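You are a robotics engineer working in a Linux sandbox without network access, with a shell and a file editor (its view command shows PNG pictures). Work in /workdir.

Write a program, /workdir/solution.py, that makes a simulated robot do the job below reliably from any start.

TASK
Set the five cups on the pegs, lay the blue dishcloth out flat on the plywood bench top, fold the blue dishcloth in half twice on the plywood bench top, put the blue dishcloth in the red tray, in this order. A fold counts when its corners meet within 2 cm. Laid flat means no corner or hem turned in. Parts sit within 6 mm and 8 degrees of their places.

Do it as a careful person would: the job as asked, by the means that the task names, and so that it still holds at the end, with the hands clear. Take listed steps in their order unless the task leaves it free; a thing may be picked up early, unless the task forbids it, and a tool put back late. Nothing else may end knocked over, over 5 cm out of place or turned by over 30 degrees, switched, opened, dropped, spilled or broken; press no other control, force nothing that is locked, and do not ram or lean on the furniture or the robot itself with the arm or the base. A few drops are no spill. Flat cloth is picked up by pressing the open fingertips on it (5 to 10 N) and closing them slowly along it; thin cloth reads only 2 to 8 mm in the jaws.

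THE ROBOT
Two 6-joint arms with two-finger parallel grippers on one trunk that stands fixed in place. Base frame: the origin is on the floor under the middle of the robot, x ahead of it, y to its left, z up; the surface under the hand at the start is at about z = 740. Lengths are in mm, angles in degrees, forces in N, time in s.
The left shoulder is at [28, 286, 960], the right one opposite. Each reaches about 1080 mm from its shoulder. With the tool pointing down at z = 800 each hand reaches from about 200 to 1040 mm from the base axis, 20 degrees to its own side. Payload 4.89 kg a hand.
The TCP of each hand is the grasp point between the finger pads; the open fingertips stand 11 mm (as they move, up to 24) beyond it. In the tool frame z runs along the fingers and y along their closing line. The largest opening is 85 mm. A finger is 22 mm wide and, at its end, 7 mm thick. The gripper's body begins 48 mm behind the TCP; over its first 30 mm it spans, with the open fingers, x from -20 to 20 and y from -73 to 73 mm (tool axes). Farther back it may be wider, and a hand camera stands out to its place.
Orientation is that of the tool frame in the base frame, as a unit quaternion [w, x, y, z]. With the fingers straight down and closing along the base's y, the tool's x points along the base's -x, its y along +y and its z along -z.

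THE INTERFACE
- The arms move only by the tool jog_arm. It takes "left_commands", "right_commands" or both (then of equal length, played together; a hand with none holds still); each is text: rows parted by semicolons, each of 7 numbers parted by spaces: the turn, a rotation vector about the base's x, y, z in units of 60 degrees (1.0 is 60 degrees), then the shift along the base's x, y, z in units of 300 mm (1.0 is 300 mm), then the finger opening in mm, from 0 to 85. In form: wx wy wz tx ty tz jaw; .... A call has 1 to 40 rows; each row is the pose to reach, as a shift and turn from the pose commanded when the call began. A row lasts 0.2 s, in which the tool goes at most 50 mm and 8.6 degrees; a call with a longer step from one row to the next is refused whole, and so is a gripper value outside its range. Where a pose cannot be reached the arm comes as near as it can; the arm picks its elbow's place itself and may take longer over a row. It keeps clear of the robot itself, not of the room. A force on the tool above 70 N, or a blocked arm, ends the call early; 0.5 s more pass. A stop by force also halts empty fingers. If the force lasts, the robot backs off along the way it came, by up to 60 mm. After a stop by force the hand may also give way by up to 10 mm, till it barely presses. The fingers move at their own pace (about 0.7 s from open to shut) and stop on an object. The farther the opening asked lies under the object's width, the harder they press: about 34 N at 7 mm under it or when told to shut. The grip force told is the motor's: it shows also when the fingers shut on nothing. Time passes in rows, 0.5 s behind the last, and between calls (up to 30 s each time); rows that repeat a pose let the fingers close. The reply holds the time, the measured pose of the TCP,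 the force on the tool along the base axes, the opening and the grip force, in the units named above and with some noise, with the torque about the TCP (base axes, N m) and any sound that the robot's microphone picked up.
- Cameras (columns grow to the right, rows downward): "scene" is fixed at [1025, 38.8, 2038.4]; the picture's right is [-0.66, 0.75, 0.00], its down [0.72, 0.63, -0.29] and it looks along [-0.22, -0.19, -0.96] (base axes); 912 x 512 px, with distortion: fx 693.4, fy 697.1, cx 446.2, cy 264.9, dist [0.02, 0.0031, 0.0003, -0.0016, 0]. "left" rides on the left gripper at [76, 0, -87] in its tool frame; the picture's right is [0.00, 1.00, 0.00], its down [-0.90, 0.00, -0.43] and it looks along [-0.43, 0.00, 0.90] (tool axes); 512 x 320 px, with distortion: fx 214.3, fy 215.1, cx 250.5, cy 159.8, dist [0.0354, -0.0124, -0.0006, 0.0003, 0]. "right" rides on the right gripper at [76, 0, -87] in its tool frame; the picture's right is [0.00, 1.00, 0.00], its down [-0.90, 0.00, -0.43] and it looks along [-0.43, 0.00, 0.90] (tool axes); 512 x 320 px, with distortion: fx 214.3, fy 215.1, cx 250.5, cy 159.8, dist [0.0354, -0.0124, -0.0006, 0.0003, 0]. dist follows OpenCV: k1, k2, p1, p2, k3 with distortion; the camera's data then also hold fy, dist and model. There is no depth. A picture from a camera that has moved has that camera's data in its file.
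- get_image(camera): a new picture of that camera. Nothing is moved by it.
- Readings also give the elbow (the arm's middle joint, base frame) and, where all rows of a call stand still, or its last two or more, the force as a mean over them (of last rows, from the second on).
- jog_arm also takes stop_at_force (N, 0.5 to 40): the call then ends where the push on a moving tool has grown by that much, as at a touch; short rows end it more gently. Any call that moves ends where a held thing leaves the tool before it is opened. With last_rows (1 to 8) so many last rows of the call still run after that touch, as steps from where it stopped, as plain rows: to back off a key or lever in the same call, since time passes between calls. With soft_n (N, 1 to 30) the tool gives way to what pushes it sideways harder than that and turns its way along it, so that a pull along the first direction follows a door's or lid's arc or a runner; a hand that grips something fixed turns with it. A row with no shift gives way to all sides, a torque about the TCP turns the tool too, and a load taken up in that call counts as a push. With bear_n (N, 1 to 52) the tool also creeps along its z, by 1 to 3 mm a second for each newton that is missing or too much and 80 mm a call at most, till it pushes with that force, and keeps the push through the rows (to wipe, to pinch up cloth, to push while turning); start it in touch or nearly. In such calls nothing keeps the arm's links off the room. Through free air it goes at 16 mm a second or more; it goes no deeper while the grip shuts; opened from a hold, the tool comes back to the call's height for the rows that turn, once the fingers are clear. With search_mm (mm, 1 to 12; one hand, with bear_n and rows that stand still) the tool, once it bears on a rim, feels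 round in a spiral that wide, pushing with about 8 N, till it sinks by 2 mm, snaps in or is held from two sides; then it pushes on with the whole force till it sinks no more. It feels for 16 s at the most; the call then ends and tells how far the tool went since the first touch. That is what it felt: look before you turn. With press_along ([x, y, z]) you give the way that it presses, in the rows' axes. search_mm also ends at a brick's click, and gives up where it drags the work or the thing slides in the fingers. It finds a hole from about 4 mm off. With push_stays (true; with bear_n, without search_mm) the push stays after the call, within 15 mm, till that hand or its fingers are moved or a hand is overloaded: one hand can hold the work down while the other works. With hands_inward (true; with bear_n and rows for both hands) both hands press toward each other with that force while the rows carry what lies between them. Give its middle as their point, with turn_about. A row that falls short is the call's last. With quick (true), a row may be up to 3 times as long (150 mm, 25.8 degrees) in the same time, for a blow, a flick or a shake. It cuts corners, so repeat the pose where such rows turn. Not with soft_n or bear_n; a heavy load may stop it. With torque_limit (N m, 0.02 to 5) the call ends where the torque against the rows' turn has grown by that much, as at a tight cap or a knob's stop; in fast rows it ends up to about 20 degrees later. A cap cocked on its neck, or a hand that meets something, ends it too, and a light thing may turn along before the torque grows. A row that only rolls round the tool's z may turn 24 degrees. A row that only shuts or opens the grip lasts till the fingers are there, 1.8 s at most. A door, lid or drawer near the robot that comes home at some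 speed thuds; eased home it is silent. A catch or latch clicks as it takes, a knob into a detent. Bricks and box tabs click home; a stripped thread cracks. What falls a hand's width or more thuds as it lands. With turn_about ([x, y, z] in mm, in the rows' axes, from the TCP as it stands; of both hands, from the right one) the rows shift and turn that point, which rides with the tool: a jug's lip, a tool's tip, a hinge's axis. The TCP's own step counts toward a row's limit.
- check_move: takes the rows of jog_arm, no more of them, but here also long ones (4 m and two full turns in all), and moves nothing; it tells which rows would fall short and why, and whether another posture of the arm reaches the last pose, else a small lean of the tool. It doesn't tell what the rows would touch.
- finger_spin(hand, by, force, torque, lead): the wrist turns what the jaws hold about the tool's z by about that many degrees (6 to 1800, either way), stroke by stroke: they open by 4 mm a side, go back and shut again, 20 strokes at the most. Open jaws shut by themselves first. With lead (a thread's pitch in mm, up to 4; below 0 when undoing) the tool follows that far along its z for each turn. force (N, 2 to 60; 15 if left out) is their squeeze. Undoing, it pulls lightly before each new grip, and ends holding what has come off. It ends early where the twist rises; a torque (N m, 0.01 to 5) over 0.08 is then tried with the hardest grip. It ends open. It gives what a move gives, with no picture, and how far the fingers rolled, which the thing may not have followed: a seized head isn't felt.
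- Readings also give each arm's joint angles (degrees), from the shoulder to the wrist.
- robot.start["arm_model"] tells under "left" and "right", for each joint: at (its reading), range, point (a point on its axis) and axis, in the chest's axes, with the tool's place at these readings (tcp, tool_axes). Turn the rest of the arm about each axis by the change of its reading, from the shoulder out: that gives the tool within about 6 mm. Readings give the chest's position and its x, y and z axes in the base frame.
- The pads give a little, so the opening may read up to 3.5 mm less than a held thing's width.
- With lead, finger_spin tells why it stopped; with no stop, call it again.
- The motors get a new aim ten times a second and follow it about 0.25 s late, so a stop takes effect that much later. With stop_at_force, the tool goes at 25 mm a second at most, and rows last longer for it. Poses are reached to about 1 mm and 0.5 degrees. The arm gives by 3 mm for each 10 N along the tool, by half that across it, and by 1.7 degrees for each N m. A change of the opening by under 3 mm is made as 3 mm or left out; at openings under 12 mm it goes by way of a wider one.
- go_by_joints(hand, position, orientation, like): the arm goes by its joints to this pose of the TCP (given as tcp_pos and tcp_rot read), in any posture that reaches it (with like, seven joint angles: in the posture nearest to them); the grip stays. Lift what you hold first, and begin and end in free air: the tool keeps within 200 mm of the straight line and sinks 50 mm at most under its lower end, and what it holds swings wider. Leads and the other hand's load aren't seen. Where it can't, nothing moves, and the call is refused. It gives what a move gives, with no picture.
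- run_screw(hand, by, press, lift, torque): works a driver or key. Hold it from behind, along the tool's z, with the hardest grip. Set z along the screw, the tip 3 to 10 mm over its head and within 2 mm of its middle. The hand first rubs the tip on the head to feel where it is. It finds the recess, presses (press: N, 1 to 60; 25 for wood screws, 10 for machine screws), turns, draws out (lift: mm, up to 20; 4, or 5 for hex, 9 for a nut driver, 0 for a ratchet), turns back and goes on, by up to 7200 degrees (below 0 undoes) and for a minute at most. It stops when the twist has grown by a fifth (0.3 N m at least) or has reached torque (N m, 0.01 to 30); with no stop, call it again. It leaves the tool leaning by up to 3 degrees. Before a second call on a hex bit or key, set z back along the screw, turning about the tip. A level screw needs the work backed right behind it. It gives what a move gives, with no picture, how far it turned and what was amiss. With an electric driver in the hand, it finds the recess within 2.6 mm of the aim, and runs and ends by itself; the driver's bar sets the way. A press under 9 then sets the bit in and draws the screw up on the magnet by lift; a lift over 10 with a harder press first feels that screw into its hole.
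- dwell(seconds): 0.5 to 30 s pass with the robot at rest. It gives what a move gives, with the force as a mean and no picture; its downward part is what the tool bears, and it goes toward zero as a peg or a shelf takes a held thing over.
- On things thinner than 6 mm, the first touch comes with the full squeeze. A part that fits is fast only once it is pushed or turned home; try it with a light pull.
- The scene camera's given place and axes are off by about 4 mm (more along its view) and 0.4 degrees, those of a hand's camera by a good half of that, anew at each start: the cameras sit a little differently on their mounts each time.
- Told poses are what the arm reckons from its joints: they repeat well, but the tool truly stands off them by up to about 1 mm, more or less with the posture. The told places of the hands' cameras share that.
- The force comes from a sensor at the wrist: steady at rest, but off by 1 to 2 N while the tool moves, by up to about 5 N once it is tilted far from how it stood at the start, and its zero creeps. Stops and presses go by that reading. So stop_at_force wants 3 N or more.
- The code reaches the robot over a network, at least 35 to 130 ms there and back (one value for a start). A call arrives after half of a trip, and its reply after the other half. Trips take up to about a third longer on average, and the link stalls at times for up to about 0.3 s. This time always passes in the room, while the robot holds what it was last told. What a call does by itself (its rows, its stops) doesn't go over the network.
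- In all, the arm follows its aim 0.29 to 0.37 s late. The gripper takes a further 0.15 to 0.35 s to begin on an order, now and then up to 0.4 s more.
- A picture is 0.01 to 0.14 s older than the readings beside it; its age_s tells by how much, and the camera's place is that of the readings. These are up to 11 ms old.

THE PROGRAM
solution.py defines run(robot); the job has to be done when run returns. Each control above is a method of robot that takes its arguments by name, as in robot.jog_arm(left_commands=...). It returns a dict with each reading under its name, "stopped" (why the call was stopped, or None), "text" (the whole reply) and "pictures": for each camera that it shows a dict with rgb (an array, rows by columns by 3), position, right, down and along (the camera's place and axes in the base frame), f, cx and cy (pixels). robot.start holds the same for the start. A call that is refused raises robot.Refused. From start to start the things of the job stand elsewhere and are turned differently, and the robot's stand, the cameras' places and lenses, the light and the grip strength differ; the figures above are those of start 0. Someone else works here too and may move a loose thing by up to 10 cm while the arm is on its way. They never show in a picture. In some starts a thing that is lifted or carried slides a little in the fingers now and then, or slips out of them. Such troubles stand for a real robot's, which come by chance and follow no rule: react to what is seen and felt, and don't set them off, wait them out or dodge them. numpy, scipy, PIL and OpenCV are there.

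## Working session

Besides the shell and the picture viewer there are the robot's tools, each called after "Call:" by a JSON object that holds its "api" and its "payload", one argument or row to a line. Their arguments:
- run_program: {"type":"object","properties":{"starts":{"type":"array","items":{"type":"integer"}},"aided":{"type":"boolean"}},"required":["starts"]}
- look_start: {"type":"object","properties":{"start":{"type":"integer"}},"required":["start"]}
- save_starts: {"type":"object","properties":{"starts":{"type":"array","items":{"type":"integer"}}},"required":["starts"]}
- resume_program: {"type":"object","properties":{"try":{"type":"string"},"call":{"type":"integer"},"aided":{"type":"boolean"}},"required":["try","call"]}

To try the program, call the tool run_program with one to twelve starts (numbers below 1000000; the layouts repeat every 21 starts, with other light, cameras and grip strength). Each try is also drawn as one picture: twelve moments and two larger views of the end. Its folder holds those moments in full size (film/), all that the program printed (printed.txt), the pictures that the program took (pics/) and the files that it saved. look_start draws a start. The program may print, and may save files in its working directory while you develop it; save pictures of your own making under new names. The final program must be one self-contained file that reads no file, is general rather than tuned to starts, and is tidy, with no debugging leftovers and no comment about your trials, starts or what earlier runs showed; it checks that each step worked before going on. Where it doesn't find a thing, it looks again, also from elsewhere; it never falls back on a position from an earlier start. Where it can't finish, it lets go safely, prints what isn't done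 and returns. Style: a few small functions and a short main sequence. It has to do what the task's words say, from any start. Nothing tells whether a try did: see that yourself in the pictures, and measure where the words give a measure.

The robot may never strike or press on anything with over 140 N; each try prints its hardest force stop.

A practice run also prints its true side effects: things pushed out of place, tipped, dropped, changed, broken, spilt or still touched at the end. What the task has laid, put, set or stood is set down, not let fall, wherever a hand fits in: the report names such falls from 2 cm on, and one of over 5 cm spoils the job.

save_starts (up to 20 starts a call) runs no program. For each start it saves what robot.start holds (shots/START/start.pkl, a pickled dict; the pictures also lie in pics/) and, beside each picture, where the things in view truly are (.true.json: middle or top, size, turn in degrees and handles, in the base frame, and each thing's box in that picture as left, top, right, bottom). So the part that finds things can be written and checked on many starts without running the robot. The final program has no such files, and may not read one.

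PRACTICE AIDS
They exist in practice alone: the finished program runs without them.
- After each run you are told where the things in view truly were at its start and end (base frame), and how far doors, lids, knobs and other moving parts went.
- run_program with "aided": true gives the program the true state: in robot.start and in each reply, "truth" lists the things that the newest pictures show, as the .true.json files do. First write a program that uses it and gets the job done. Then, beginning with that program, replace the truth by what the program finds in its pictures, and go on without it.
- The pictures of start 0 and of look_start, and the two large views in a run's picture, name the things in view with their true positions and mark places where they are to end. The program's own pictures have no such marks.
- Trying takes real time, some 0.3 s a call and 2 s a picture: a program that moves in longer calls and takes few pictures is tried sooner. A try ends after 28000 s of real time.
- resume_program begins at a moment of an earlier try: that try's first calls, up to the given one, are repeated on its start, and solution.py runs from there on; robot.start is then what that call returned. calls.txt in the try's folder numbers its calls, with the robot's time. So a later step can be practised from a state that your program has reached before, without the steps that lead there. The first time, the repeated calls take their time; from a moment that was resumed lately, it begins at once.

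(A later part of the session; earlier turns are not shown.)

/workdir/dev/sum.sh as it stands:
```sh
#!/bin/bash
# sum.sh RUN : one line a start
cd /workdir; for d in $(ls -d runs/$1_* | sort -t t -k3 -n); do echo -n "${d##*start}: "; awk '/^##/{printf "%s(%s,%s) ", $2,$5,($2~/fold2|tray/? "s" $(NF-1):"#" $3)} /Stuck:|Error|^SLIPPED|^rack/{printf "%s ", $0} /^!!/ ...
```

```bash
cd /workdir && cat dev/wrap.py dev/common.py; cat dev/fs.py dev/v.py dev/lg.sh
```

```text
# ---- dev wrapper
import builtins, json, time, traceback
np.set_printoptions(precision=1,suppress=True,linewidth=200)
_log=open('log.txt','w'); _truths={}
def log(*a): builtins.print(*a,file=_log,flush=True)
class Spy:
    def __init__(s,r): s.r=r; s.start=r.start; s.Refused=r.Refused; s.n=0; s.t=r.start.get('time',0); s.cloth=None; s.was={}
    def jog_arm(s,**k):
        s.n+=1; r=s.r.jog_arm(**k); s.t=r['time']
        for h in ('left','right'):
            if h+'_commands' in k:
                log(f"  j{s.n} t={r['time']:.0f} {h[0]} {r[h+'_tcp_pos']} gap={r[h+'_finger_gap']} g={r[h+'_gripper_force']} F={r[h+'_wrist_force']}",str(r['stopped'] or '')[:70],*['!!'+t[-110:] for t in r['text'].split('\n') if 'out of reach' in t and h in t[:6]])
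        return r
    def get_image(s,**k):
        s.n+=1; r=s.r.get_image(**k); _truths[s.n]=[t for t in r.get('truth',[]) if 'dish' in t['name'] or 'dosing' in t['name'] or 'drainer' in t['name']]
        c=[t for t in r.get('truth',[]) if 'dish' in t['name']]
        if c: s.cloth=c[0]
        for t in r.get('truth',[]):
            if 'centre' in t and not any(w in t['name'] for w in('dish','dosing')):
                o=s.was.setdefault(t['name'],t['centre'])
                if 3<np.linalg.norm(np.subtract(o,t['centre']))<120: log('!! moved',t['name'],o,t['centre'],'seen at',s.n); s.was[t['name']]=t['centre']
        log(f"  p{s.n} {k['camera']}",*([[[int(v) for v in q] for q in c[0]['own_corners']],c[0]['lies_open'],int(c[0]['top_z'])] if c and s.verbose else []))
        return r
    verbose=False
    def __getattr__(s,n): return getattr(s.r,n)
def dev(f):
    def run(robot):
        spy=Spy(robot); t0=time.time()
        try: f(spy)
        except Exception: log(traceback.format_exc()); builtins.print(traceback.format_exc()[-400:])
        json.dump(_truths,open('truths.json','w')); log('real',round(time.time()-t0),'robot',spy.t)
    return run
def show(c,name,pts=(),C=None):
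    pl=c.plan; im=pl.rgb.copy()
    im[c.mask&~(cv2.erode(c.mask.astype(np.uint8),np.ones((3,3)))>0)]=(255,255,0)
    def ix(q): i=(np.array(q[:2])-pl.low)/pl.cell; return int(i[1]),int(i[0])
    for q in pts: cv2.circle(im,ix(q),4,(0,255,0),1)
    for k,q in enumerate(C if C is not None else []): cv2.circle(im,ix(q),2,(255,0,0),-1)
    j,i=ix(c.middle); r=int(210/pl.cell); im=cv2.copyMakeBorder(im,r,r,r,r,0)[i:i+2*r,j:j+2*r]
    show.n=getattr(show,'n',0)+1; im=cv2.resize(np.ascontiguousarray(im[::-1,::-1,::-1]),(280,280),interpolation=cv2.INTER_AREA); cv2.putText(im,name,(3,14),0,0.45,(255,255,255),1)
    cv2.imwrite(f'v{show.n:02d}.png',im)

def MID(rig): rig.picture('scene')
def S(rig,c,name,pts=()):
    if not rig.robot.cloth: show(c,name,pts); log('##',name,rig.robot.n,'sides',sides_of(c.corners()).astype(int)); return
    t=rig.robot.cloth; show(c,name+' %.2f'%t['lies_open'],pts,t['own_corners'])
    log('##',name,rig.robot.n,'open',t['lies_open'],'top',int(t['top_z']-740),'sides',sides_of(c.corners()).astype(int),'short',c.shortfalls().round().astype(int),'area %.2f'%(c.area/SIDE**2),'span',int(max(norm(np.subtract(a,b)) for a in t['own_corners'] for b in t['own_corners'])),str([[int(v) for v in (q[0],q[1],q[2]-740)] for q in t['own_corners']]).replace(', ',','))
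def PICS(rig): rig.picture('left'); rig.picture('right')
def CORN(rig): return str([[int(v) for v in (q[0],q[1],q[2]-740)] for q in rig.robot.cloth['own_corners']]).replace(', ',',') if rig.robot.cloth else ''
VARIANT=[0]
import sys,glob,re,json,numpy as np,itertools
for run in sys.argv[1:]:
  for d in sorted(glob.glob(f'/workdir/runs/{run}_*')):
    out=[]
    for l in open(d+'/log.txt'):
        m=re.match(r'## (fold1|fold2|tray) .*sides \[(.*?)\] short \[(.*?)\] area (\S+) span (\d+) (.*)',l)
        if m:
            C=np.array(json.loads(m[6]),float)
            if m[1]=='fold1': e=min(max(np.linalg.norm(C[a]-C[b]),np.linalg.norm(C[c]-C[e])) for a,b,c,e in((0,1,2,3),(0,3,1,2)))
            else: e=int(m[5])
            out.append(f"{m[1][-1]}:{','.join(m[2].split())} s{max(map(int,m[3].split()))} a{m[4][1:]} E{e:.0f}")
    if out: print(d.split('/')[-1].replace('_start','_'),' | '.join(out))
# v.py RUN [cols] : montage of the saved views, one start a row
import sys,glob,cv2,numpy as np
run=sys.argv[1]; first=int(sys.argv[2]) if len(sys.argv)>2 else 0; last=int(sys.argv[3]) if len(sys.argv)>3 else 99; rows=[]
only=sys.argv[4].split(',') if len(sys.argv)>4 else None
for d in sorted(glob.glob(f'/workdir/runs/{run}_*')):
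    if only and d.split('start')[-1] not in only: continue
    ims=[cv2.imread(f) for f in sorted(glob.glob(d+'/v[0-9]*.png'))][first:last]
    if not ims: continue
    cv2.putText(ims[0],d.split('start')[-1],(3,272),0,0.7,(0,0,255),2)
    for k in range(0,len(ims),7): rows.append(np.hstack(ims[k:k+7]))
W=max(r.shape[1] for r in rows)
if W<=980 and len(rows)>2:
    rows=[cv2.copyMakeBorder(r,0,0,0,W-r.shape[1]+4,0) for r in rows]; n=max(1,2000//(W+4)); rows=[np.hstack(rows[k:k+n]) for k in range(0,len(rows),n)]; W=max(r.shape[1] for r in rows)
cv2.imwrite('/workdir/dev/z.png',np.vstack([cv2.copyMakeBorder(r,0,2,0,W-r.shape[1],0) for r in rows]))
#!/bin/bash
# lg.sh RUN_startS firstcall lastcall
awk -v a=$2 -v b=$3 '{n=substr($1,2)+0} ($1~/^[jp][0-9]/ && n>=a && n<=b)' /workdir/runs/$1/log.txt | sed -E 's/([0-9]{3})\.[0-9]/\1/g; s/stopped in row ([0-9]+).*changed.*/STOP\1/; s/, /,/g; s/ g=[0-9.]+//; s/-0\.[0-9]\b/0/g; s/\b0\.[0-9]([],])/0\1/g; s/ F=\[0,0,0\]//' | cut -c3-${4:-125}
```

Call:
{"api": "run_program", "payload": {
  "starts": [0,1,2,3,5,7,10,16,17,18,19,20],
  "aided": true
}}

```text
start 0: the program ran to its end; ended at 746 s after 340 calls; force stops 0; side effects: none; picture: runs/048_start0/film.png
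truly, at the start (base frame, mm): cup drainer middle [729.0, -135.0, 761.0], turned -89.0 degrees; green dosing cup middle [644.0, 54.0, 760.0], turned 39.0 degrees; green dosing cup middle [629.0, -21.0, 760.0], turned 103.0 degrees; green dosing cup middle [772.0, -428.0, 760.0], turned -113.0 degrees; green dosing cup middle [648.0, -202.0, 760.0], turned -86.0 degrees; green dosing cup middle [651.0, -364.0, 760.0], turned 156.0 degrees; blue dishcloth middle [942.0, -350.0, 757.0], its own corners [[910.0, -305.0, 741.0], [880.0, -431.0, 754.0], [956.0, -463.0, 741.0], [1032.0, -296.0, 741.0]], 32% lying open; plywood bench top top [888.0, -336.0, 740.0], turned -90.0 degrees; cloth tray top [896.0, -95.0, 744.0], turned -90.0 degrees; white squeeze bottle middle [748.0, 90.0, 778.0], turned -82.0 degrees; purple tip cap middle [663.0, 187.0, 748.0], turned -180.0 degrees; pink nozzle middle [728.0, 177.0, 757.0], turned -180.0 degrees; black tip cap middle [663.0, 242.0, 748.0], turned -180.0 degrees; white nozzle middle [728.0, 239.0, 757.0], turned 180.0 degrees; purple squeeze bottle middle [838.0, 90.0, 778.0], turned -101.0 degrees; white tip cap middle [663.0, 297.0, 748.0], turned -180.0 degrees
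truly, at the end (base frame, mm): cup drainer middle [728.0, -135.0, 761.0], turned -89.0 degrees; green dosing cup middle [723.0, -26.0, 772.0], turned 40.0 degrees; green dosing cup middle [725.0, -78.0, 772.0], turned 153.0 degrees; green dosing cup middle [728.0, -246.0, 772.0], turned -112.0 degrees; green dosing cup middle [726.0, -133.0, 772.0], turned -15.0 degrees; green dosing cup middle [727.0, -190.0, 772.0], turned 157.0 degrees; blue dishcloth middle [899.0, -100.0, 748.0], its own corners [[832.0, -175.0, 746.0], [829.0, -165.0, 746.0], [826.0, -170.0, 753.0], [831.0, -171.0, 755.0]], 26% lying open; plywood bench top top [888.0, -336.0, 740.0], turned -90.0 degrees; cloth tray top [896.0, -95.0, 744.0], turned -90.0 degrees; black tip cap middle [663.0, 242.0, 748.0], turned -180.0 degrees; purple tip cap middle [663.0, 187.0, 748.0], turned -180.0 degrees; white tip cap middle [663.0, 297.0, 748.0], turned -180.0 degrees; pink tip cap middle [663.0, 352.0, 748.0], turned -180.0 degrees; white nozzle middle [728.0, 239.0, 757.0], turned 180.0 degrees; pink nozzle middle [728.0, 177.0, 757.0], turned -180.0 degrees; black nozzle middle [728.0, 301.0, 757.0], turned 180.0 degrees
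Done.

start 1: the program ran to its end; ended at 1299 s after 615 calls; force stops 0; side effects: none; picture: runs/048_start1/film.png
truly, at the start (base frame, mm): cup drainer middle [732.0, -141.0, 761.0], turned -91.0 degrees; green dosing cup middle [632.0, -237.0, 760.0], turned 62.0 degrees; green dosing cup middle [636.0, 16.0, 760.0], turned -167.0 degrees; green dosing cup middle [619.0, -165.0, 760.0], turned -178.0 degrees; green dosing cup middle [692.0, -405.0, 760.0], turned -137.0 degrees; green dosing cup middle [652.0, -95.0, 760.0], turned 81.0 degrees; blue dishcloth middle [907.0, -357.0, 760.0], its own corners [[879.0, -286.0, 741.0], [855.0, -410.0, 754.0], [874.0, -400.0, 772.0], [1010.0, -342.0, 741.0]], 24% lying open; cloth tray top [896.0, -95.0, 744.0], turned -90.0 degrees; white squeeze bottle middle [748.0, 90.0, 778.0], turned -82.0 degrees; purple tip cap middle [663.0, 187.0, 748.0], turned 180.0 degrees; pink nozzle middle [728.0, 177.0, 757.0], turned 180.0 degrees; purple squeeze bottle middle [838.0, 90.0, 778.0], turned -101.0 degrees; black tip cap middle [663.0, 242.0, 748.0], turned 180.0 degrees; white nozzle middle [728.0, 239.0, 757.0], turned 180.0 degrees; white tip cap middle [663.0, 297.0, 748.0], turned 180.0 degrees; black nozzle middle [728.0, 301.0, 757.0], turned 180.0 degrees
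truly, at the end (base frame, mm): cup drainer middle [732.0, -141.0, 761.0], turned -91.0 degrees; green dosing cup middle [733.0, -197.0, 772.0], turned 122.0 degrees; green dosing cup middle [735.0, -31.0, 772.0], turned -107.0 degrees; green dosing cup middle [734.0, -142.0, 772.0], turned -178.0 degrees; green dosing cup middle [732.0, -251.0, 772.0], turned -136.0 degrees; green dosing cup middle [735.0, -87.0, 772.0], turned 151.0 degrees; blue dishcloth middle [891.0, -102.0, 748.0], its own corners [[824.0, -175.0, 747.0], [829.0, -175.0, 755.0], [823.0, -178.0, 752.0], [820.0, -169.0, 748.0]], 26% lying open; plywood bench top top [888.0, -337.0, 740.0], turned -90.0 degrees; cloth tray top [896.0, -95.0, 744.0], turned -90.0 degrees; black tip cap middle [663.0, 242.0, 748.0], turned 180.0 degrees; purple tip cap middle [663.0, 187.0, 748.0], turned 180.0 degrees; white nozzle middle [728.0, 239.0, 757.0], turned 180.0 degrees; pink nozzle middle [728.0, 177.0, 757.0], turned 180.0 degrees; white squeeze bottle middle [748.0, 90.0, 778.0], turned -82.0 degrees; yellow t-shirt middle [744.0, -785.0, 764.0], its own corners (two of the hem, then the upper outer ends) [[736.0, -755.0, 741.0], [725.0, -777.0, 741.0], [767.0, -834.0, 741.0], [663.0, -769.0, 747.0]], the middle of its top edge [805.0, -784.0, 750.0], 23% lying open; purple squeeze bottle middle [838.0, 90.0, 778.0], turned -101.0 degrees
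Done.

start 2: the program ran to its end; ended at 796 s after 354 calls; force stops 0; side effects: none; picture: runs/048_start2/film.png
truly, at the start (base frame, mm): cup drainer middle [714.0, -146.0, 761.0], turned -88.0 degrees; green dosing cup middle [676.0, 117.0, 760.0], turned 152.0 degrees; green dosing cup middle [634.0, -15.0, 760.0], turned 141.0 degrees; green dosing cup middle [642.0, -132.0, 760.0], turned 175.0 degrees; green dosing cup middle [637.0, -238.0, 760.0], turned -93.0 degrees; green dosing cup middle [705.0, -387.0, 760.0], turned -1.0 degrees; blue dishcloth middle [950.0, -340.0, 756.0], its own corners [[910.0, -286.0, 741.0], [892.0, -412.0, 763.0], [962.0, -446.0, 741.0], [1015.0, -217.0, 741.0]], 34% lying open; plywood bench top top [888.0, -336.0, 740.0], turned -90.0 degrees; cloth tray top [896.0, -95.0, 744.0], turned -90.0 degrees; white squeeze bottle middle [748.0, 90.0, 778.0], turned -82.0 degrees; purple tip cap middle [663.0, 187.0, 748.0], turned -180.0 degrees; pink nozzle middle [728.0, 177.0, 757.0], turned -180.0 degrees; black tip cap middle [663.0, 242.0, 748.0], turned -180.0 degrees; white nozzle middle [728.0, 239.0, 757.0], turned 180.0 degrees; purple squeeze bottle middle [838.0, 90.0, 778.0], turned -101.0 degrees; white tip cap middle [663.0, 297.0, 748.0], turned -180.0 degrees
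truly, at the end (base frame, mm): cup drainer middle [713.0, -146.0, 761.0], turned -89.0 degrees; green dosing cup middle [709.0, -39.0, 772.0], turned -46.0 degrees; green dosing cup middle [709.0, -90.0, 772.0], turned -133.0 degrees; green dosing cup middle [711.0, -146.0, 772.0], turned -95.0 degrees; green dosing cup middle [712.0, -200.0, 772.0], turned -13.0 degrees; green dosing cup middle [714.0, -257.0, 772.0], turned -1.0 degrees; blue dishcloth middle [893.0, -103.0, 749.0], its own corners [[826.0, -173.0, 748.0], [823.0, -177.0, 750.0], [825.0, -178.0, 751.0], [827.0, -176.0, 747.0]], 26% lying open; plywood bench top top [888.0, -336.0, 740.0], turned -90.0 degrees; cloth tray top [896.0, -95.0, 744.0], turned -90.0 degrees; black tip cap middle [663.0, 242.0, 748.0], turned -180.0 degrees; purple tip cap middle [663.0, 187.0, 748.0], turned -180.0 degrees; white tip cap middle [663.0, 297.0, 748.0], turned -180.0 degrees; pink tip cap middle [663.0, 352.0, 748.0], turned -180.0 degrees; white nozzle middle [728.0, 239.0, 757.0], turned 180.0 degrees; pink nozzle middle [728.0, 177.0, 757.0], turned -180.0 degrees; black nozzle middle [728.0, 301.0, 757.0], turned 180.0 degrees
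Done.

start 3: the program ran to its end; ended at 717 s after 322 calls; force stops 0; side effects: none; picture: runs/048_start3/film.png
truly, at the start (base frame, mm): cup drainer middle [716.0, -174.0, 761.0], turned -89.0 degrees; green dosing cup middle [618.0, -107.0, 760.0], turned -83.0 degrees; green dosing cup middle [643.0, -15.0, 760.0], turned -84.0 degrees; green dosing cup middle [643.0, -192.0, 760.0], turned 169.0 degrees; green dosing cup middle [690.0, -500.0, 760.0], turned -122.0 degrees; green dosing cup middle [615.0, -288.0, 760.0], turned -71.0 degrees; blue dishcloth middle [902.0, -394.0, 757.0], its own corners [[843.0, -327.0, 741.0], [847.0, -463.0, 755.0], [915.0, -522.0, 741.0], [990.0, -342.0, 741.0]], 32% lying open; plywood bench top top [888.0, -386.0, 740.0], turned -90.0 degrees; cloth tray top [896.0, -145.0, 744.0], turned -90.0 degrees; white squeeze bottle middle [748.0, 40.0, 778.0], turned -82.0 degrees; purple tip cap middle [663.0, 137.0, 748.0], turned -180.0 degrees; pink nozzle middle [728.0, 127.0, 757.0], turned -180.0 degrees; black tip cap middle [663.0, 192.0, 748.0], turned -180.0 degrees; white nozzle middle [728.0, 189.0, 757.0], turned 180.0 degrees; white tip cap middle [663.0, 247.0, 748.0], turned -180.0 degrees; purple squeeze bottle middle [838.0, 40.0, 778.0], turned -101.0 degrees
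truly, at the end (base frame, mm): cup drainer middle [716.0, -174.0, 761.0], turned -89.0 degrees; green dosing cup middle [715.0, -121.0, 772.0], turned 38.0 degrees; green dosing cup middle [713.0, -66.0, 772.0], turned 56.0 degrees; green dosing cup middle [715.0, -175.0, 772.0], turned -109.0 degrees; green dosing cup middle [716.0, -282.0, 772.0], turned -124.0 degrees; green dosing cup middle [717.0, -229.0, 772.0], turned -32.0 degrees; blue dishcloth middle [893.0, -145.0, 748.0], its own corners [[822.0, -212.0, 755.0], [818.0, -211.0, 754.0], [817.0, -214.0, 747.0], [818.0, -209.0, 745.0]], 26% lying open; plywood bench top top [888.0, -386.0, 740.0], turned -90.0 degrees; cloth tray top [896.0, -145.0, 744.0], turned -90.0 degrees; white tip cap middle [663.0, 247.0, 748.0], turned -180.0 degrees; black tip cap middle [663.0, 192.0, 748.0], turned -180.0 degrees; pink tip cap middle [663.0, 302.0, 748.0], turned -180.0 degrees; purple tip cap middle [663.0, 137.0, 748.0], turned -180.0 degrees; black nozzle middle [728.0, 251.0, 757.0], turned 180.0 degrees; white nozzle middle [728.0, 189.0, 757.0], turned 180.0 degrees; purple nozzle middle [728.0, 313.0, 757.0], turned -180.0 degrees
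Done.

start 5: the program ran to its end; ended at 970 s after 460 calls; force stops 0; side effects: none; picture: runs/048_start5/film.png
truly, at the start (base frame, mm): cup drainer middle [716.0, -350.0, 761.0], turned 94.0 degrees; green dosing cup middle [731.0, -52.0, 760.0], turned -77.0 degrees; green dosing cup middle [718.0, 22.0, 760.0], turned -125.0 degrees; green dosing cup middle [627.0, -28.0, 760.0], turned 130.0 degrees; green dosing cup middle [651.0, -103.0, 760.0], turned -119.0 degrees; green dosing cup middle [630.0, -339.0, 760.0], turned 140.0 degrees; blue dishcloth middle [878.0, -332.0, 761.0], its own corners [[833.0, -263.0, 741.0], [816.0, -376.0, 762.0], [839.0, -397.0, 763.0], [975.0, -305.0, 741.0]], 26% lying open; plywood bench top top [888.0, -336.0, 740.0], turned -90.0 degrees; cloth tray top [896.0, -95.0, 744.0], turned -90.0 degrees; white squeeze bottle middle [748.0, 90.0, 778.0], turned -82.0 degrees; purple tip cap middle [663.0, 187.0, 748.0], turned -180.0 degrees; pink nozzle middle [728.0, 177.0, 757.0], turned -180.0 degrees; black tip cap middle [663.0, 242.0, 748.0], turned -180.0 degrees; purple squeeze bottle middle [838.0, 90.0, 778.0], turned -101.0 degrees; white nozzle middle [728.0, 239.0, 757.0], turned 180.0 degrees; yellow t-shirt middle [744.0, -785.0, 764.0], its own corners (two of the hem, then the upper outer ends) [[737.0, -755.0, 741.0], [725.0, -777.0, 741.0], [768.0, -834.0, 741.0], [664.0, -768.0, 747.0]], the middle of its top edge [805.0, -784.0, 750.0], 23% lying open
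truly, at the end (base frame, mm): cup drainer middle [718.0, -350.0, 761.0], turned 94.0 degrees; green dosing cup middle [716.0, -297.0, 772.0], turned 3.0 degrees; green dosing cup middle [726.0, -460.0, 772.0], turned -127.0 degrees; green dosing cup middle [712.0, -239.0, 772.0], turned 131.0 degrees; green dosing cup middle [720.0, -348.0, 772.0], turned -120.0 degrees; green dosing cup middle [724.0, -405.0, 772.0], turned -151.0 degrees; blue dishcloth middle [890.0, -97.0, 748.0], its own corners [[821.0, -166.0, 758.0], [818.0, -165.0, 754.0], [817.0, -170.0, 748.0], [818.0, -168.0, 745.0]], 25% lying open; plywood bench top top [888.0, -336.0, 740.0], turned -90.0 degrees; cloth tray top [896.0, -95.0, 744.0], turned -90.0 degrees; black tip cap middle [663.0, 242.0, 748.0], turned -180.0 degrees; purple tip cap middle [663.0, 187.0, 748.0], turned -180.0 degrees; white nozzle middle [728.0, 239.0, 757.0], turned 180.0 degrees; pink nozzle middle [728.0, 177.0, 757.0], turned -180.0 degrees; white squeeze bottle middle [748.0, 90.0, 778.0], turned -82.0 degrees; yellow t-shirt middle [744.0, -785.0, 764.0], its own corners (two of the hem, then the upper outer ends) [[737.0, -755.0, 741.0], [725.0, -777.0, 741.0], [768.0, -834.0, 741.0], [664.0, -768.0, 747.0]], the middle of its top edge [805.0, -784.0, 750.0], 23% lying open; purple squeeze bottle middle [838.0, 90.0, 778.0], turned -101.0 degrees
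Done.

start 7: the program ran to its end; ended at 702 s after 319 calls; force stops 0; side effects: none; picture: runs/048_start7/film.png
truly, at the start (base frame, mm): cup drainer middle [722.0, -207.0, 761.0], turned -85.0 degrees; green dosing cup middle [667.0, -17.0, 760.0], turned 26.0 degrees; green dosing cup middle [627.0, -103.0, 760.0], turned 141.0 degrees; green dosing cup middle [629.0, -192.0, 760.0], turned -34.0 degrees; green dosing cup middle [729.0, -397.0, 760.0], turned 175.0 degrees; green dosing cup middle [617.0, -378.0, 760.0], turned 130.0 degrees; blue dishcloth middle [851.0, -465.0, 760.0], its own corners [[811.0, -388.0, 741.0], [801.0, -515.0, 752.0], [816.0, -528.0, 756.0], [949.0, -445.0, 741.0]], 28% lying open; plywood bench top top [888.0, -436.0, 740.0], turned -90.0 degrees; cloth tray top [896.0, -195.0, 744.0], turned -90.0 degrees; purple tip cap middle [663.0, 87.0, 748.0], turned -180.0 degrees; black tip cap middle [663.0, 142.0, 748.0], turned -180.0 degrees; white squeeze bottle middle [748.0, -10.0, 778.0], turned -82.0 degrees; pink nozzle middle [728.0, 77.0, 757.0], turned -180.0 degrees; white nozzle middle [728.0, 139.0, 757.0], turned 180.0 degrees; white tip cap middle [663.0, 197.0, 748.0], turned -180.0 degrees; black nozzle middle [728.0, 201.0, 757.0], turned 180.0 degrees
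truly, at the end (base frame, mm): cup drainer middle [723.0, -205.0, 761.0], turned -86.0 degrees; green dosing cup middle [715.0, -96.0, 772.0], turned 145.0 degrees; green dosing cup middle [719.0, -151.0, 772.0], turned -160.0 degrees; green dosing cup middle [724.0, -206.0, 772.0], turned 38.0 degrees; green dosing cup middle [732.0, -314.0, 772.0], turned -37.0 degrees; green dosing cup middle [728.0, -258.0, 772.0], turned 138.0 degrees; blue dishcloth middle [892.0, -194.0, 748.0], its own corners [[823.0, -262.0, 755.0], [818.0, -263.0, 755.0], [819.0, -265.0, 749.0], [821.0, -263.0, 747.0]], 26% lying open; plywood bench top top [888.0, -436.0, 740.0], turned -90.0 degrees; cloth tray top [896.0, -195.0, 744.0], turned -90.0 degrees; white tip cap middle [663.0, 197.0, 748.0], turned -180.0 degrees; black tip cap middle [663.0, 142.0, 748.0], turned -180.0 degrees; purple tip cap middle [663.0, 87.0, 748.0], turned -180.0 degrees; black nozzle middle [728.0, 201.0, 757.0], turned 180.0 degrees; white nozzle middle [728.0, 139.0, 757.0], turned 180.0 degrees; pink nozzle middle [728.0, 77.0, 757.0], turned -180.0 degrees; white squeeze bottle middle [748.0, -10.0, 778.0], turned -82.0 degrees
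Done.

start 10: the program ran to its end; ended at 358 s after 171 calls; force stops 1, the hardest at 70 N; side effects: none; picture: runs/048_start10/film.png
truly, at the start (base frame, mm): cup drainer middle [729.0, -74.0, 761.0], turned -90.0 degrees; green dosing cup middle [650.0, 83.0, 760.0], turned -109.0 degrees; green dosing cup middle [644.0, -39.0, 760.0], turned 168.0 degrees; green dosing cup middle [626.0, -246.0, 760.0], turned 164.0 degrees; green dosing cup middle [633.0, -117.0, 760.0], turned -5.0 degrees; green dosing cup middle [763.0, -376.0, 760.0], turned 152.0 degrees; blue dishcloth middle [848.0, -311.0, 759.0], its own corners [[803.0, -262.0, 741.0], [789.0, -399.0, 747.0], [863.0, -383.0, 744.0], [925.0, -237.0, 741.0]], 30% lying open; plywood bench top top [888.0, -286.0, 740.0], turned -90.0 degrees; cloth tray top [896.0, -45.0, 744.0], turned -90.0 degrees; purple tip cap middle [663.0, 237.0, 748.0], turned -180.0 degrees; white squeeze bottle middle [748.0, 140.0, 778.0], turned -82.0 degrees; pink nozzle middle [728.0, 227.0, 757.0], turned -180.0 degrees; black tip cap middle [663.0, 292.0, 748.0], turned -180.0 degrees; white nozzle middle [728.0, 289.0, 757.0], turned 180.0 degrees; white tip cap middle [663.0, 347.0, 748.0], turned -180.0 degrees; purple squeeze bottle middle [838.0, 140.0, 778.0], turned -101.0 degrees
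truly, at the end (base frame, mm): cup drainer middle [729.0, -74.0, 761.0], turned -90.0 degrees; green dosing cup middle [730.0, 34.0, 772.0], turned -29.0 degrees; green dosing cup middle [730.0, -22.0, 772.0], turned -133.0 degrees; green dosing cup middle [730.0, -76.0, 772.0], turned 165.0 degrees; green dosing cup middle [731.0, -187.0, 772.0], turned 72.0 degrees; green dosing cup middle [730.0, -132.0, 772.0], turned -137.0 degrees; blue dishcloth middle [694.0, -348.0, 750.0], its own corners [[683.0, -372.0, 747.0], [621.0, -347.0, 749.0], [607.0, -361.0, 762.0], [673.0, -307.0, 757.0]], 28% lying open; plywood bench top top [888.0, -286.0, 740.0], turned -90.0 degrees; cloth tray top [896.0, -45.0, 744.0], turned -90.0 degrees; purple tip cap middle [663.0, 237.0, 748.0], turned -180.0 degrees; black tip cap middle [663.0, 292.0, 748.0], turned -180.0 degrees; white tip cap middle [663.0, 347.0, 748.0], turned -180.0 degrees; pink nozzle middle [728.0, 227.0, 757.0], turned -180.0 degrees; white nozzle middle [728.0, 289.0, 757.0], turned 180.0 degrees; pink tip cap middle [663.0, 402.0, 748.0], turned -180.0 degrees; white squeeze bottle middle [748.0, 140.0, 778.0], turned -82.0 degrees
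Stopped: the left hand was stopped on its way.
Not done: laying the dishcloth out flat, the first fold, the second fold, putting the dishcloth in the tray.

start 16: the program ran to its end; ended at 1568 s after 700 calls; force stops 0; side effects: none; picture: runs/048_start16/film.png
truly, at the start (base frame, mm): cup drainer middle [719.0, -176.0, 761.0], turned -88.0 degrees; green dosing cup middle [655.0, 126.0, 760.0], turned 52.0 degrees; green dosing cup middle [623.0, -52.0, 760.0], turned 170.0 degrees; green dosing cup middle [622.0, -124.0, 760.0], turned -128.0 degrees; green dosing cup middle [622.0, -198.0, 760.0], turned 173.0 degrees; green dosing cup middle [620.0, -289.0, 760.0], turned -79.0 degrees; blue dishcloth middle [859.0, -360.0, 759.0], its own corners [[800.0, -299.0, 741.0], [813.0, -410.0, 743.0], [848.0, -451.0, 762.0], [944.0, -301.0, 742.0]], 26% lying open; plywood bench top top [888.0, -336.0, 740.0], turned -90.0 degrees; cloth tray top [896.0, -95.0, 744.0], turned -90.0 degrees; white squeeze bottle middle [748.0, 90.0, 778.0], turned -82.0 degrees; purple tip cap middle [663.0, 187.0, 748.0], turned -180.0 degrees; pink nozzle middle [728.0, 177.0, 757.0], turned -180.0 degrees; black tip cap middle [663.0, 242.0, 748.0], turned -180.0 degrees; white nozzle middle [728.0, 239.0, 757.0], turned 180.0 degrees; purple squeeze bottle middle [838.0, 90.0, 778.0], turned -101.0 degrees; white tip cap middle [663.0, 297.0, 748.0], turned -180.0 degrees
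truly, at the end (base frame, mm): cup drainer middle [719.0, -183.0, 761.0], turned -88.0 degrees; green dosing cup middle [714.0, -73.0, 772.0], turned 50.0 degrees; green dosing cup middle [716.0, -130.0, 772.0], turned -49.0 degrees; green dosing cup middle [718.0, -184.0, 772.0], turned -77.0 degrees; green dosing cup middle [721.0, -238.0, 772.0], turned -136.0 degrees; green dosing cup middle [722.0, -292.0, 772.0], turned -29.0 degrees; blue dishcloth middle [894.0, -96.0, 748.0], its own corners [[821.0, -166.0, 746.0], [827.0, -164.0, 756.0], [823.0, -167.0, 749.0], [819.0, -164.0, 747.0]], 27% lying open; plywood bench top top [888.0, -336.0, 740.0], turned -90.0 degrees; cloth tray top [896.0, -95.0, 744.0], turned -90.0 degrees; black tip cap middle [663.0, 242.0, 748.0], turned -180.0 degrees; purple tip cap middle [663.0, 187.0, 748.0], turned -180.0 degrees; white tip cap middle [663.0, 297.0, 748.0], turned -180.0 degrees; pink tip cap middle [663.0, 352.0, 748.0], turned -180.0 degrees; white nozzle middle [728.0, 239.0, 757.0], turned 180.0 degrees; pink nozzle middle [728.0, 177.0, 757.0], turned -180.0 degrees; black nozzle middle [728.0, 301.0, 757.0], turned 180.0 degrees
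Done.

start 17: the program ran to its end; ended at 2309 s after 1099 calls; force stops 0; side effects: none; picture: runs/048_start17/film.png
truly, at the start (base frame, mm): cup drainer middle [712.0, -234.0, 761.0], turned -90.0 degrees; green dosing cup middle [666.0, 8.0, 760.0], turned 71.0 degrees; green dosing cup middle [619.0, -62.0, 760.0], turned 118.0 degrees; green dosing cup middle [762.0, -542.0, 760.0], turned -24.0 degrees; green dosing cup middle [630.0, -166.0, 760.0], turned 103.0 degrees; green dosing cup middle [739.0, -434.0, 760.0], turned 111.0 degrees; blue dishcloth middle [836.0, -450.0, 760.0], its own corners [[831.0, -387.0, 741.0], [745.0, -480.0, 762.0], [777.0, -519.0, 750.0], [950.0, -395.0, 741.0]], 29% lying open; plywood bench top top [888.0, -436.0, 740.0], turned -90.0 degrees; cloth tray top [896.0, -195.0, 744.0], turned -90.0 degrees; purple tip cap middle [663.0, 87.0, 748.0], turned -180.0 degrees; white squeeze bottle middle [748.0, -10.0, 778.0], turned -82.0 degrees; pink nozzle middle [728.0, 77.0, 757.0], turned -180.0 degrees; black tip cap middle [663.0, 142.0, 748.0], turned -180.0 degrees; white nozzle middle [728.0, 139.0, 757.0], turned 180.0 degrees; white tip cap middle [663.0, 197.0, 748.0], turned -180.0 degrees; black nozzle middle [728.0, 201.0, 757.0], turned 180.0 degrees
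truly, at the end (base frame, mm): cup drainer middle [712.0, -234.0, 761.0], turned -90.0 degrees; green dosing cup middle [710.0, -125.0, 772.0], turned 73.0 degrees; green dosing cup middle [709.0, -178.0, 772.0], turned 117.0 degrees; green dosing cup middle [709.0, -343.0, 772.0], turned -23.0 degrees; green dosing cup middle [710.0, -234.0, 772.0], turned 104.0 degrees; green dosing cup middle [710.0, -289.0, 772.0], turned 110.0 degrees; blue dishcloth middle [668.0, -457.0, 742.0], its own corners [[577.0, -431.0, 697.0], [746.0, -405.0, 764.0], [724.0, -518.0, 765.0], [568.0, -527.0, 701.0]], 29% lying open; plywood bench top top [888.0, -436.0, 740.0], turned -90.0 degrees; cloth tray top [896.0, -195.0, 744.0], turned -90.0 degrees; white tip cap middle [663.0, 197.0, 748.0], turned -180.0 degrees; black tip cap middle [663.0, 142.0, 748.0], turned -180.0 degrees; purple tip cap middle [663.0, 87.0, 748.0], turned -180.0 degrees; white nozzle middle [728.0, 139.0, 757.0], turned 180.0 degrees; pink nozzle middle [728.0, 77.0, 757.0], turned -180.0 degrees; white squeeze bottle middle [748.0, -10.0, 778.0], turned -82.0 degrees; bottle caddy middle [860.0, 170.0, 756.0], turned -90.0 degrees
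Stopped: the dishcloth would not lie flat.
Not done: laying the dishcloth out flat, the first fold, the second fold, putting the dishcloth in the tray.

start 18: the program ran to its end; ended at 1454 s after 674 calls; force stops 0; side effects: none; picture: runs/048_start18/film.png
truly, at the start (base frame, mm): cup drainer middle [720.0, -157.0, 761.0], turned -88.0 degrees; green dosing cup middle [681.0, 91.0, 760.0], turned -134.0 degrees; green dosing cup middle [633.0, -25.0, 760.0], turned -165.0 degrees; green dosing cup middle [629.0, -154.0, 760.0], turned -154.0 degrees; green dosing cup middle [714.0, -448.0, 760.0], turned 1.0 degrees; green dosing cup middle [602.0, -356.0, 760.0], turned -149.0 degrees; blue dishcloth middle [838.0, -317.0, 756.0], its own corners [[829.0, -259.0, 741.0], [732.0, -362.0, 745.0], [817.0, -450.0, 741.0], [963.0, -310.0, 742.0]], 38% lying open; plywood bench top top [888.0, -336.0, 740.0], turned -90.0 degrees; cloth tray top [896.0, -95.0, 744.0], turned -90.0 degrees; purple tip cap middle [663.0, 187.0, 748.0], turned -180.0 degrees; white squeeze bottle middle [748.0, 90.0, 778.0], turned -82.0 degrees; black tip cap middle [663.0, 242.0, 748.0], turned -180.0 degrees; pink nozzle middle [728.0, 177.0, 757.0], turned -180.0 degrees; white nozzle middle [728.0, 239.0, 757.0], turned 180.0 degrees; white tip cap middle [663.0, 297.0, 748.0], turned -180.0 degrees; purple squeeze bottle middle [838.0, 90.0, 778.0], turned -101.0 degrees
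truly, at the end (base frame, mm): cup drainer middle [721.0, -158.0, 761.0], turned -88.0 degrees; green dosing cup middle [719.0, -48.0, 772.0], turned -73.0 degrees; green dosing cup middle [721.0, -104.0, 772.0], turned -96.0 degrees; green dosing cup middle [723.0, -160.0, 772.0], turned -83.0 degrees; green dosing cup middle [727.0, -268.0, 772.0], turned 1.0 degrees; green dosing cup middle [725.0, -213.0, 772.0], turned -148.0 degrees; blue dishcloth middle [895.0, -91.0, 748.0], its own corners [[817.0, -154.0, 748.0], [820.0, -151.0, 746.0], [822.0, -159.0, 758.0], [818.0, -157.0, 750.0]], 26% lying open; plywood bench top top [888.0, -336.0, 740.0], turned -90.0 degrees; cloth tray top [896.0, -95.0, 744.0], turned -90.0 degrees; purple tip cap middle [663.0, 187.0, 748.0], turned -180.0 degrees; white nozzle middle [728.0, 239.0, 757.0], turned 180.0 degrees; pink nozzle middle [728.0, 177.0, 757.0], turned -180.0 degrees; white squeeze bottle middle [748.0, 90.0, 778.0], turned -82.0 degrees; yellow t-shirt middle [745.0, -785.0, 764.0], its own corners (two of the hem, then the upper outer ends) [[737.0, -755.0, 741.0], [725.0, -777.0, 741.0], [768.0, -834.0, 741.0], [664.0, -768.0, 747.0]], the middle of its top edge [805.0, -785.0, 750.0], 23% lying open; purple squeeze bottle middle [838.0, 90.0, 778.0], turned -101.0 degrees; bottle caddy middle [860.0, 270.0, 756.0], turned -90.0 degrees
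Done.

start 19: the program ran to its end; ended at 704 s after 317 calls; force stops 0; side effects: none; picture: runs/048_start19/film.png
truly, at the start (base frame, mm): cup drainer middle [717.0, -150.0, 761.0], turned -89.0 degrees; green dosing cup middle [622.0, 62.0, 760.0], turned -153.0 degrees; green dosing cup middle [613.0, -36.0, 760.0], turned -171.0 degrees; green dosing cup middle [629.0, -140.0, 760.0], turned -25.0 degrees; green dosing cup middle [652.0, -415.0, 760.0], turned 52.0 degrees; green dosing cup middle [634.0, -308.0, 760.0], turned -92.0 degrees; blue dishcloth middle [895.0, -402.0, 758.0], its own corners [[896.0, -336.0, 742.0], [803.0, -431.0, 742.0], [821.0, -494.0, 741.0], [1023.0, -374.0, 741.0]], 31% lying open; plywood bench top top [888.0, -336.0, 740.0], turned -90.0 degrees; cloth tray top [896.0, -95.0, 744.0], turned -90.0 degrees; white squeeze bottle middle [748.0, 90.0, 778.0], turned -82.0 degrees; purple tip cap middle [663.0, 187.0, 748.0], turned -180.0 degrees; pink nozzle middle [728.0, 177.0, 757.0], turned -180.0 degrees; purple squeeze bottle middle [838.0, 90.0, 778.0], turned -101.0 degrees; black tip cap middle [663.0, 242.0, 748.0], turned -180.0 degrees; white nozzle middle [728.0, 239.0, 757.0], turned 180.0 degrees; white tip cap middle [663.0, 297.0, 748.0], turned -180.0 degrees
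truly, at the end (base frame, mm): cup drainer middle [718.0, -151.0, 761.0], turned -89.0 degrees; green dosing cup middle [717.0, -42.0, 772.0], turned -153.0 degrees; green dosing cup middle [718.0, -98.0, 772.0], turned -122.0 degrees; green dosing cup middle [719.0, -154.0, 772.0], turned 46.0 degrees; green dosing cup middle [721.0, -262.0, 772.0], turned 51.0 degrees; green dosing cup middle [721.0, -207.0, 772.0], turned -73.0 degrees; blue dishcloth middle [895.0, -95.0, 748.0], its own corners [[823.0, -164.0, 756.0], [820.0, -161.0, 753.0], [819.0, -162.0, 746.0], [823.0, -162.0, 745.0]], 27% lying open; plywood bench top top [888.0, -336.0, 740.0], turned -90.0 degrees; cloth tray top [896.0, -95.0, 744.0], turned -90.0 degrees; black tip cap middle [663.0, 242.0, 748.0], turned -180.0 degrees; purple tip cap middle [663.0, 187.0, 748.0], turned -180.0 degrees; white tip cap middle [663.0, 297.0, 748.0], turned -180.0 degrees; pink tip cap middle [663.0, 352.0, 748.0], turned -180.0 degrees; white nozzle middle [728.0, 239.0, 757.0], turned 180.0 degrees; pink nozzle middle [728.0, 177.0, 757.0], turned -180.0 degrees; black nozzle middle [728.0, 301.0, 757.0], turned 180.0 degrees
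Done.

start 20: the program ran to its end; ended at 284 s after 170 calls; force stops 0; side effects: none; picture: runs/048_start20/film.png
truly, at the start (base frame, mm): cup drainer middle [729.0, -110.0, 761.0], turned -91.0 degrees; green dosing cup middle [626.0, -26.0, 760.0], turned -170.0 degrees; green dosing cup middle [647.0, 109.0, 760.0], turned 170.0 degrees; green dosing cup middle [615.0, -120.0, 760.0], turned -144.0 degrees; green dosing cup middle [640.0, -249.0, 760.0], turned -169.0 degrees; green dosing cup middle [734.0, -446.0, 760.0], turned 4.0 degrees; blue dishcloth middle [878.0, -410.0, 760.0], its own corners [[833.0, -335.0, 741.0], [841.0, -465.0, 749.0], [849.0, -478.0, 759.0], [973.0, -398.0, 741.0]], 26% lying open; plywood bench top top [888.0, -337.0, 740.0], turned -90.0 degrees; cloth tray top [896.0, -95.0, 744.0], turned -90.0 degrees; white squeeze bottle middle [748.0, 90.0, 778.0], turned -82.0 degrees; purple tip cap middle [663.0, 187.0, 748.0], turned 180.0 degrees; pink nozzle middle [728.0, 177.0, 757.0], turned 180.0 degrees; black tip cap middle [663.0, 242.0, 748.0], turned 180.0 degrees; white nozzle middle [728.0, 239.0, 757.0], turned 180.0 degrees; white tip cap middle [663.0, 297.0, 748.0], turned 180.0 degrees; purple squeeze bottle middle [838.0, 90.0, 778.0], turned -101.0 degrees
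truly, at the end (base frame, mm): cup drainer middle [729.0, -110.0, 761.0], turned -91.0 degrees; green dosing cup middle [731.0, -55.0, 772.0], turned -119.0 degrees; green dosing cup middle [733.0, 0.0, 772.0], turned -161.0 degrees; green dosing cup middle [729.0, -109.0, 772.0], turned -105.0 degrees; green dosing cup middle [728.0, -165.0, 772.0], turned -60.0 degrees; green dosing cup middle [727.0, -219.0, 772.0], turned 24.0 degrees; blue dishcloth middle [878.0, -410.0, 760.0], its own corners [[833.0, -335.0, 741.0], [841.0, -465.0, 749.0], [849.0, -478.0, 759.0], [973.0, -398.0, 741.0]], 26% lying open; plywood bench top top [888.0, -337.0, 740.0], turned -90.0 degrees; cloth tray top [896.0, -95.0, 744.0], turned -90.0 degrees; black tip cap middle [663.0, 242.0, 748.0], turned 180.0 degrees; purple tip cap middle [663.0, 187.0, 748.0], turned 180.0 degrees; white tip cap middle [663.0, 297.0, 748.0], turned 180.0 degrees; pink tip cap middle [663.0, 352.0, 748.0], turned 180.0 degrees; white nozzle middle [728.0, 239.0, 757.0], turned 180.0 degrees; pink nozzle middle [728.0, 177.0, 757.0], turned 180.0 degrees; black nozzle middle [728.0, 301.0, 757.0], turned 180.0 degrees
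Stopped: 2 of the pegs have no cup.
Not done: setting the cups on the pegs, laying the dishcloth out flat, the first fold, the second fold, putting the dishcloth in the tray.
```

```bash
cd /workdir && dev/sum.sh 048; python3 dev/fs.py 048
```

```text
0: near(0.39,#106) near(0.39,#142) face(0.8,#170) brush(0.99,#221) flat(1.0,#237) fold1(0.5,#264) swung(0.49,#278) fold2(0.27,s15) tray(0.26,s11) t=746
1: near(0.26,#88) near(0.34,#124) left(0.56,#154) left(0.62,#184) left(0.78,#204) left(0.9,#232) left(0.87,#246) brush(0.91,#274) face(0.93,#290) face(0.9,#383) brush(0.98,#446) flat(0.99,#462) fold1(0.51,#541) swung(0.53,#553) fold2(0.27,s11) tray(0.26,s12) t=1298
2: near(0.39,#98) near(0.37,#132) left(0.75,#168) face(0.91,#204) brush(0.98,#237) flat(0.98,#253) fold1(0.5,#280) swung(0.52,#292) fold2(0.27,s6) tray(0.26,s5) t=795
3: near(0.4,#96) near(0.36,#124) left(0.48,#169) brush(0.95,#205) flat(0.95,#221) fold1(0.49,#248) swung(0.5,#260) fold2(0.26,s10) tray(0.26,s11) t=716
5: rack [ 717.4 -351.    94. ] [  0.  209.7] near(0.26,#129) near(0.4,#157) left(0.45,#194) left(0.55,#222) face(0.83,#250) brush(0.98,#331) flat(0.98,#347) fold1(0.5,#374) swung(0.51,#386) fold2(0.25,s15) tray(0.25,s13) rack [ 717.8 -141.6   93.8] [  -0.3 -209.4] t=969
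7: rack [ 722.6 -206.7   94.6] [ 0. 21.] [moved cup drainer [722.0, -207.0, 761.0] [723.0, -185.0, 761.0] seen a] near(0.29,#99) left(0.59,#119) left(0.74,#155) brush(0.99,#191) flat(1.0,#207) fold1(0.51,#234) swung(0.51,#246) fold2(0.26,s9) tray(0.26,s8) rack [ 722.7 -186.5   94.5] [ -0.1 -20.2] [moved cup drainer [723.0, -185.0, 761.0] [723.0, -205.0, 761.0] seen a] t=701
10: near(0.3,#103) near(0.28,#155) t=358
16: near(0.28,#106) near(0.52,#142) left(0.64,#178) left(0.81,#214) left(0.93,#250) left(0.92,#294) left(0.73,#324) brush(0.92,#360) left(0.93,#376) SLIPPED draw_over_edge 386 0.0 2.7 near(0.63,#434) left(0.5,#462) left(0.71,#490) left(0.78,#536) brush(0.98,#572) flat(0.97,#588) [moved folded yellow t-shirt [749.0, -1040.0, 750.0] [751.0, -1043.0, 7] [moved folded yellow t-shirt [751.0, -1043.0, 771.0] [749.0, -1040.0, 7] [moved folded yellow t-shirt [749.0, -1040.0, 750.0] [751.0, -1043.0, 7] [moved folded yellow t-shirt [751.0, -1043.0, 771.0] [749.0, -1040.0, 7] [moved folded yellow t-shirt [749.0, -1040.0, 750.0] [751.0, -1043.0, 7] [moved folded yellow t-shirt [751.0, -1043.0, 771.0] [749.0, -1040.0, 7] [moved folded yellow t-shirt [749.0, -1040.0, 750.0] [751.0, -1043.0, 7] fold1(0.5,#615) swung(0.5,#627) [moved yellow t-shirt [744.0, -785.0, 764.0] [751.0, -784.0, 763.0] see] fold2(0.26,s19) tray(0.27,s12) rack [ 718.  -169.9   92.1] [-0.  -7.4] [moved cup drainer [719.0, -176.0, 761.0] [719.0, -183.0, 761.0] seen a] t=1567
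17: near(0.33,#88) left(0.62,#124) left(0.8,#170) brush(0.99,#216) flat(0.99,#232) fold1(0.8,#259) face(0.8,#259) near(0.37,#298) left(0.79,#342) left(0.9,#388) brush(0.96,#426) flat(0.97,#442) [moved folded yellow t-shirt [751.0, -1143.0, 771.0] [749.0, -1140.0, 7] fold1(0.68,#469) face(0.67,#477) near(0.25,#532) near(0.25,#558) near(0.44,#594) near(0.44,#608) near(0.44,#622) near(0.44,#636) near(0.44,#650) near(0.44,#664) near(0.44,#678) near(0.44,#692) near(0.44,#706) near(0.53,#752) left(0.54,#774) left(0.66,#819) brush(0.91,#865) face(0.89,#881) near(0.34,#910) near(0.38,#942) near(0.37,#956) near(0.36,#970) near(0.36,#984) near(0.36,#998) near(0.36,#1052) near(0.36,#1074) t=2308
18: near(0.33,#96) near(0.54,#124) left(0.72,#160) left(0.75,#188) left(0.83,#224) brush(0.98,#260) left(0.97,#278) brush(0.98,#306) flat(0.99,#322) fold1(0.5,#349) swung(0.51,#361) fold2(0.27,s27) tray(0.27,s28) fetch(0.27,#414) near(0.34,#449) left(0.61,#485) left(0.78,#521) brush(0.97,#557) flat(0.98,#573) fold1(0.51,#600) swung(0.52,#612) fold2(0.27,s15) tray(0.26,s14) t=1454
19: near(0.37,#102) left(0.76,#130) left(0.84,#158) left(0.79,#172) brush(0.97,#200) flat(0.98,#216) fold1(0.51,#243) swung(0.51,#255) fold2(0.26,s12) tray(0.27,s11) t=704
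20: t=283
048_0 1:296,138,302,144 s3 a.52 E9 | 2:153,158,150,153 s2 a.29 E15 | y:154,157,154,154 s2 a.29 E11
048_1 1:292,141,296,145 s4 a.50 E22 | 2:150,147,147,150 s3 a.27 E11 | y:148,150,150,150 s2 a.27 E12
048_16 1:295,144,295,145 s2 a.51 E9 | 2:146,148,149,146 s3 a.26 E19 | y:146,152,151,148 s3 a.27 E12
048_17 1:290,233,290,235 s4 a.82 E211 | 1:291,209,296,196 s10 a.70 E145
048_18 1:294,142,305,147 s3 a.53 E9 | 2:155,160,148,150 s11 a.28 E27 | y:159,169,158,147 s16 a.29 E28 | 1:297,147,300,147 s5 a.53 E11 | 2:155,147,149,153 s4 a.28 E15 | y:157,148,152,156 s3 a.28 E14
048_19 1:292,140,297,145 s2 a.51 E6 | 2:148,151,146,149 s2 a.27 E12 | y:154,154,148,148 s4 a.28 E11
048_2 1:294,146,297,149 s3 a.51 E4 | 2:145,148,149,148 s1 a.26 E6 | y:146,150,152,151 s2 a.27 E5
048_3 1:292,145,296,143 s3 a.51 E6 | 2:151,145,148,149 s2 a.27 E10 | y:152,146,148,149 s3 a.27 E11
048_5 1:299,143,297,141 s4 a.51 E5 | 2:153,153,147,143 s4 a.27 E15 | y:153,150,150,150 s4 a.27 E13
048_7 1:293,145,296,144 s3 a.51 E10 | 2:150,148,146,148 s2 a.27 E9 | y:151,150,149,150 s3 a.27 E8
```

```bash
cd /workdir && tail -n 32 runs/048_start10/log.txt | cut -c1-200; echo; grep -n "cup\|edge" runs/048_start20/log.txt | cut -c1-150; ls runs/048_start20/pics | tail -n 20
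```

```text
  j146 t=303 r [697.0, -339.5, 939.4] gap=85.3 g=0.0 F=[-0.3, 0.1, -0.5] 
  p147 right
  j148 t=305 r [698.7, -361.5, 783.8] gap=70.0 g=0.0 F=[0.1, 0.0, -0.1] 
  j149 t=308 r [699.6, -361.7, 759.8] gap=70.0 g=0.5 F=[-0.6, -0.2, 1.9] stopped in row 9 (right hand): the force on the tool changed by as muc
  j150 t=311 r [720.2, -322.3, 759.0] gap=70.4 g=1.7 F=[-0.7, -0.4, 5.5] 
  j151 t=313 r [720.4, -321.6, 837.3] gap=70.0 g=0.1 F=[0.1, 0.1, -0.4] 
  j152 t=317 r [719.3, -341.4, 939.2] gap=85.3 g=0.0 F=[0.0, 0.0, -0.2] 
  p153 right
  j154 t=319 r [812.7, -250.9, 939.3] gap=85.3 g=0.0 F=[-0.5, 0.2, 0.3] 
  p155 right
## near 155 open 0.28 top 49 sides [ 55 183 255 225] short [ 3  1 27 70] area 0.28 span 86 [[687,-365,8],[630,-332,5],[612,-350,15],[686,-306,18]]
  j156 t=323 r [480.5, -559.5, 983.9] gap=85.3 g=0.1 F=[0.4, 0.4, -0.4] 
  j157 t=327 l [620.1, -327.6, 782.8] gap=39.4 g=0.0 F=[-0.2, 0.7, 0.3] 
  j158 t=329 l [620.1, -327.2, 765.9] gap=39.4 g=0.1 F=[0.0, 1.4, 1.8] stopped in row 7 (left hand): the force on the tool changed by as much
  j159 t=332 r [617.4, -380.6, 788.4] gap=39.4 g=0.1 F=[-1.9, -9.3, 10.3] 
  j160 t=333 r [617.6, -380.1, 788.4] gap=40.1 g=0.1 F=[-1.5, -3.5, 1.6] stopped in row 2 (right hand): the force on the tool changed by as muc
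  j161 t=337 l [622.1, -329.2, 767.0] gap=4.1 g=41.8 F=[0.8, 10.5, 8.1] 
  j161 t=337 r [619.2, -373.6, 789.1] gap=0.0 g=29.9 F=[0.8, -7.5, 5.7] 
  j162 t=338 l [620.6, -329.2, 774.0] gap=3.7 g=41.6 F=[-1.9, 9.1, 1.4] 
  j162 t=338 r [618.7, -374.1, 797.3] gap=0.0 g=30.2 F=[1.5, -8.2, -2.4] 
  j163 t=340 l [621.3, -327.4, 773.2] gap=22.1 g=0.1 F=[-1.5, 15.3, 0.7] 
  j163 t=340 r [618.4, -376.0, 798.6] gap=20.7 g=0.0 F=[1.1, -14.4, -0.8] 
  j164 t=342 l [621.9, -327.3, 842.3] gap=21.8 g=0.0 F=[0.8, 20.1, -3.6] 
  j164 t=342 r [619.1, -375.6, 867.9] gap=20.4 g=0.1 F=[-0.8, -19.2, 2.8] 
  j165 t=343 l [620.3, -319.7, 862.8] gap=22.4 g=0.0 F=[0.4, -1.8, -1.8] stopped in row 3 (right hand): the force on the tool passed its limit 
  j166 t=347 l [500.2, 229.4, 986.9] gap=22.4 g=0.1 F=[-0.1, 0.3, 0.7] 
  j167 t=350 r [479.0, -559.8, 984.2] gap=22.1 g=0.1 F=[0.1, 0.2, -0.9] 
  p168 scene
  j169 t=354 r [786.2, -81.3, 838.9] gap=85.3 g=0.0 F=[-0.3, 0.2, -0.3] 
  p170 right
  j171 t=358 r [479.5, -559.5, 984.1] gap=85.3 g=0.1 F=[-0.2, 0.2, -0.7] 
real 364 robot 358.2

12:cup [647.7 109.6] [ 0.  0. -1.]
25:cup [626.9 -25.7] [ 0.  0. -1.]
38:cup [ 616.  -119.3] [ 0.  0. -1.]
51:cup [ 640.9 -249.1] [ 0.  0. -1.]
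64:cup [ 735. -445.] [ 0.  0. -1.]
181_scene.json
181_scene.png
183_right.json
183_right.png
185_right.json
185_right.png
187_right.json
187_right.png
189_right.json
189_right.png
192_right.json
192_right.png
194_right.json
194_right.png
196_right.json
196_right.png
198_right.json
198_right.png
200_right.json
200_right.png
```

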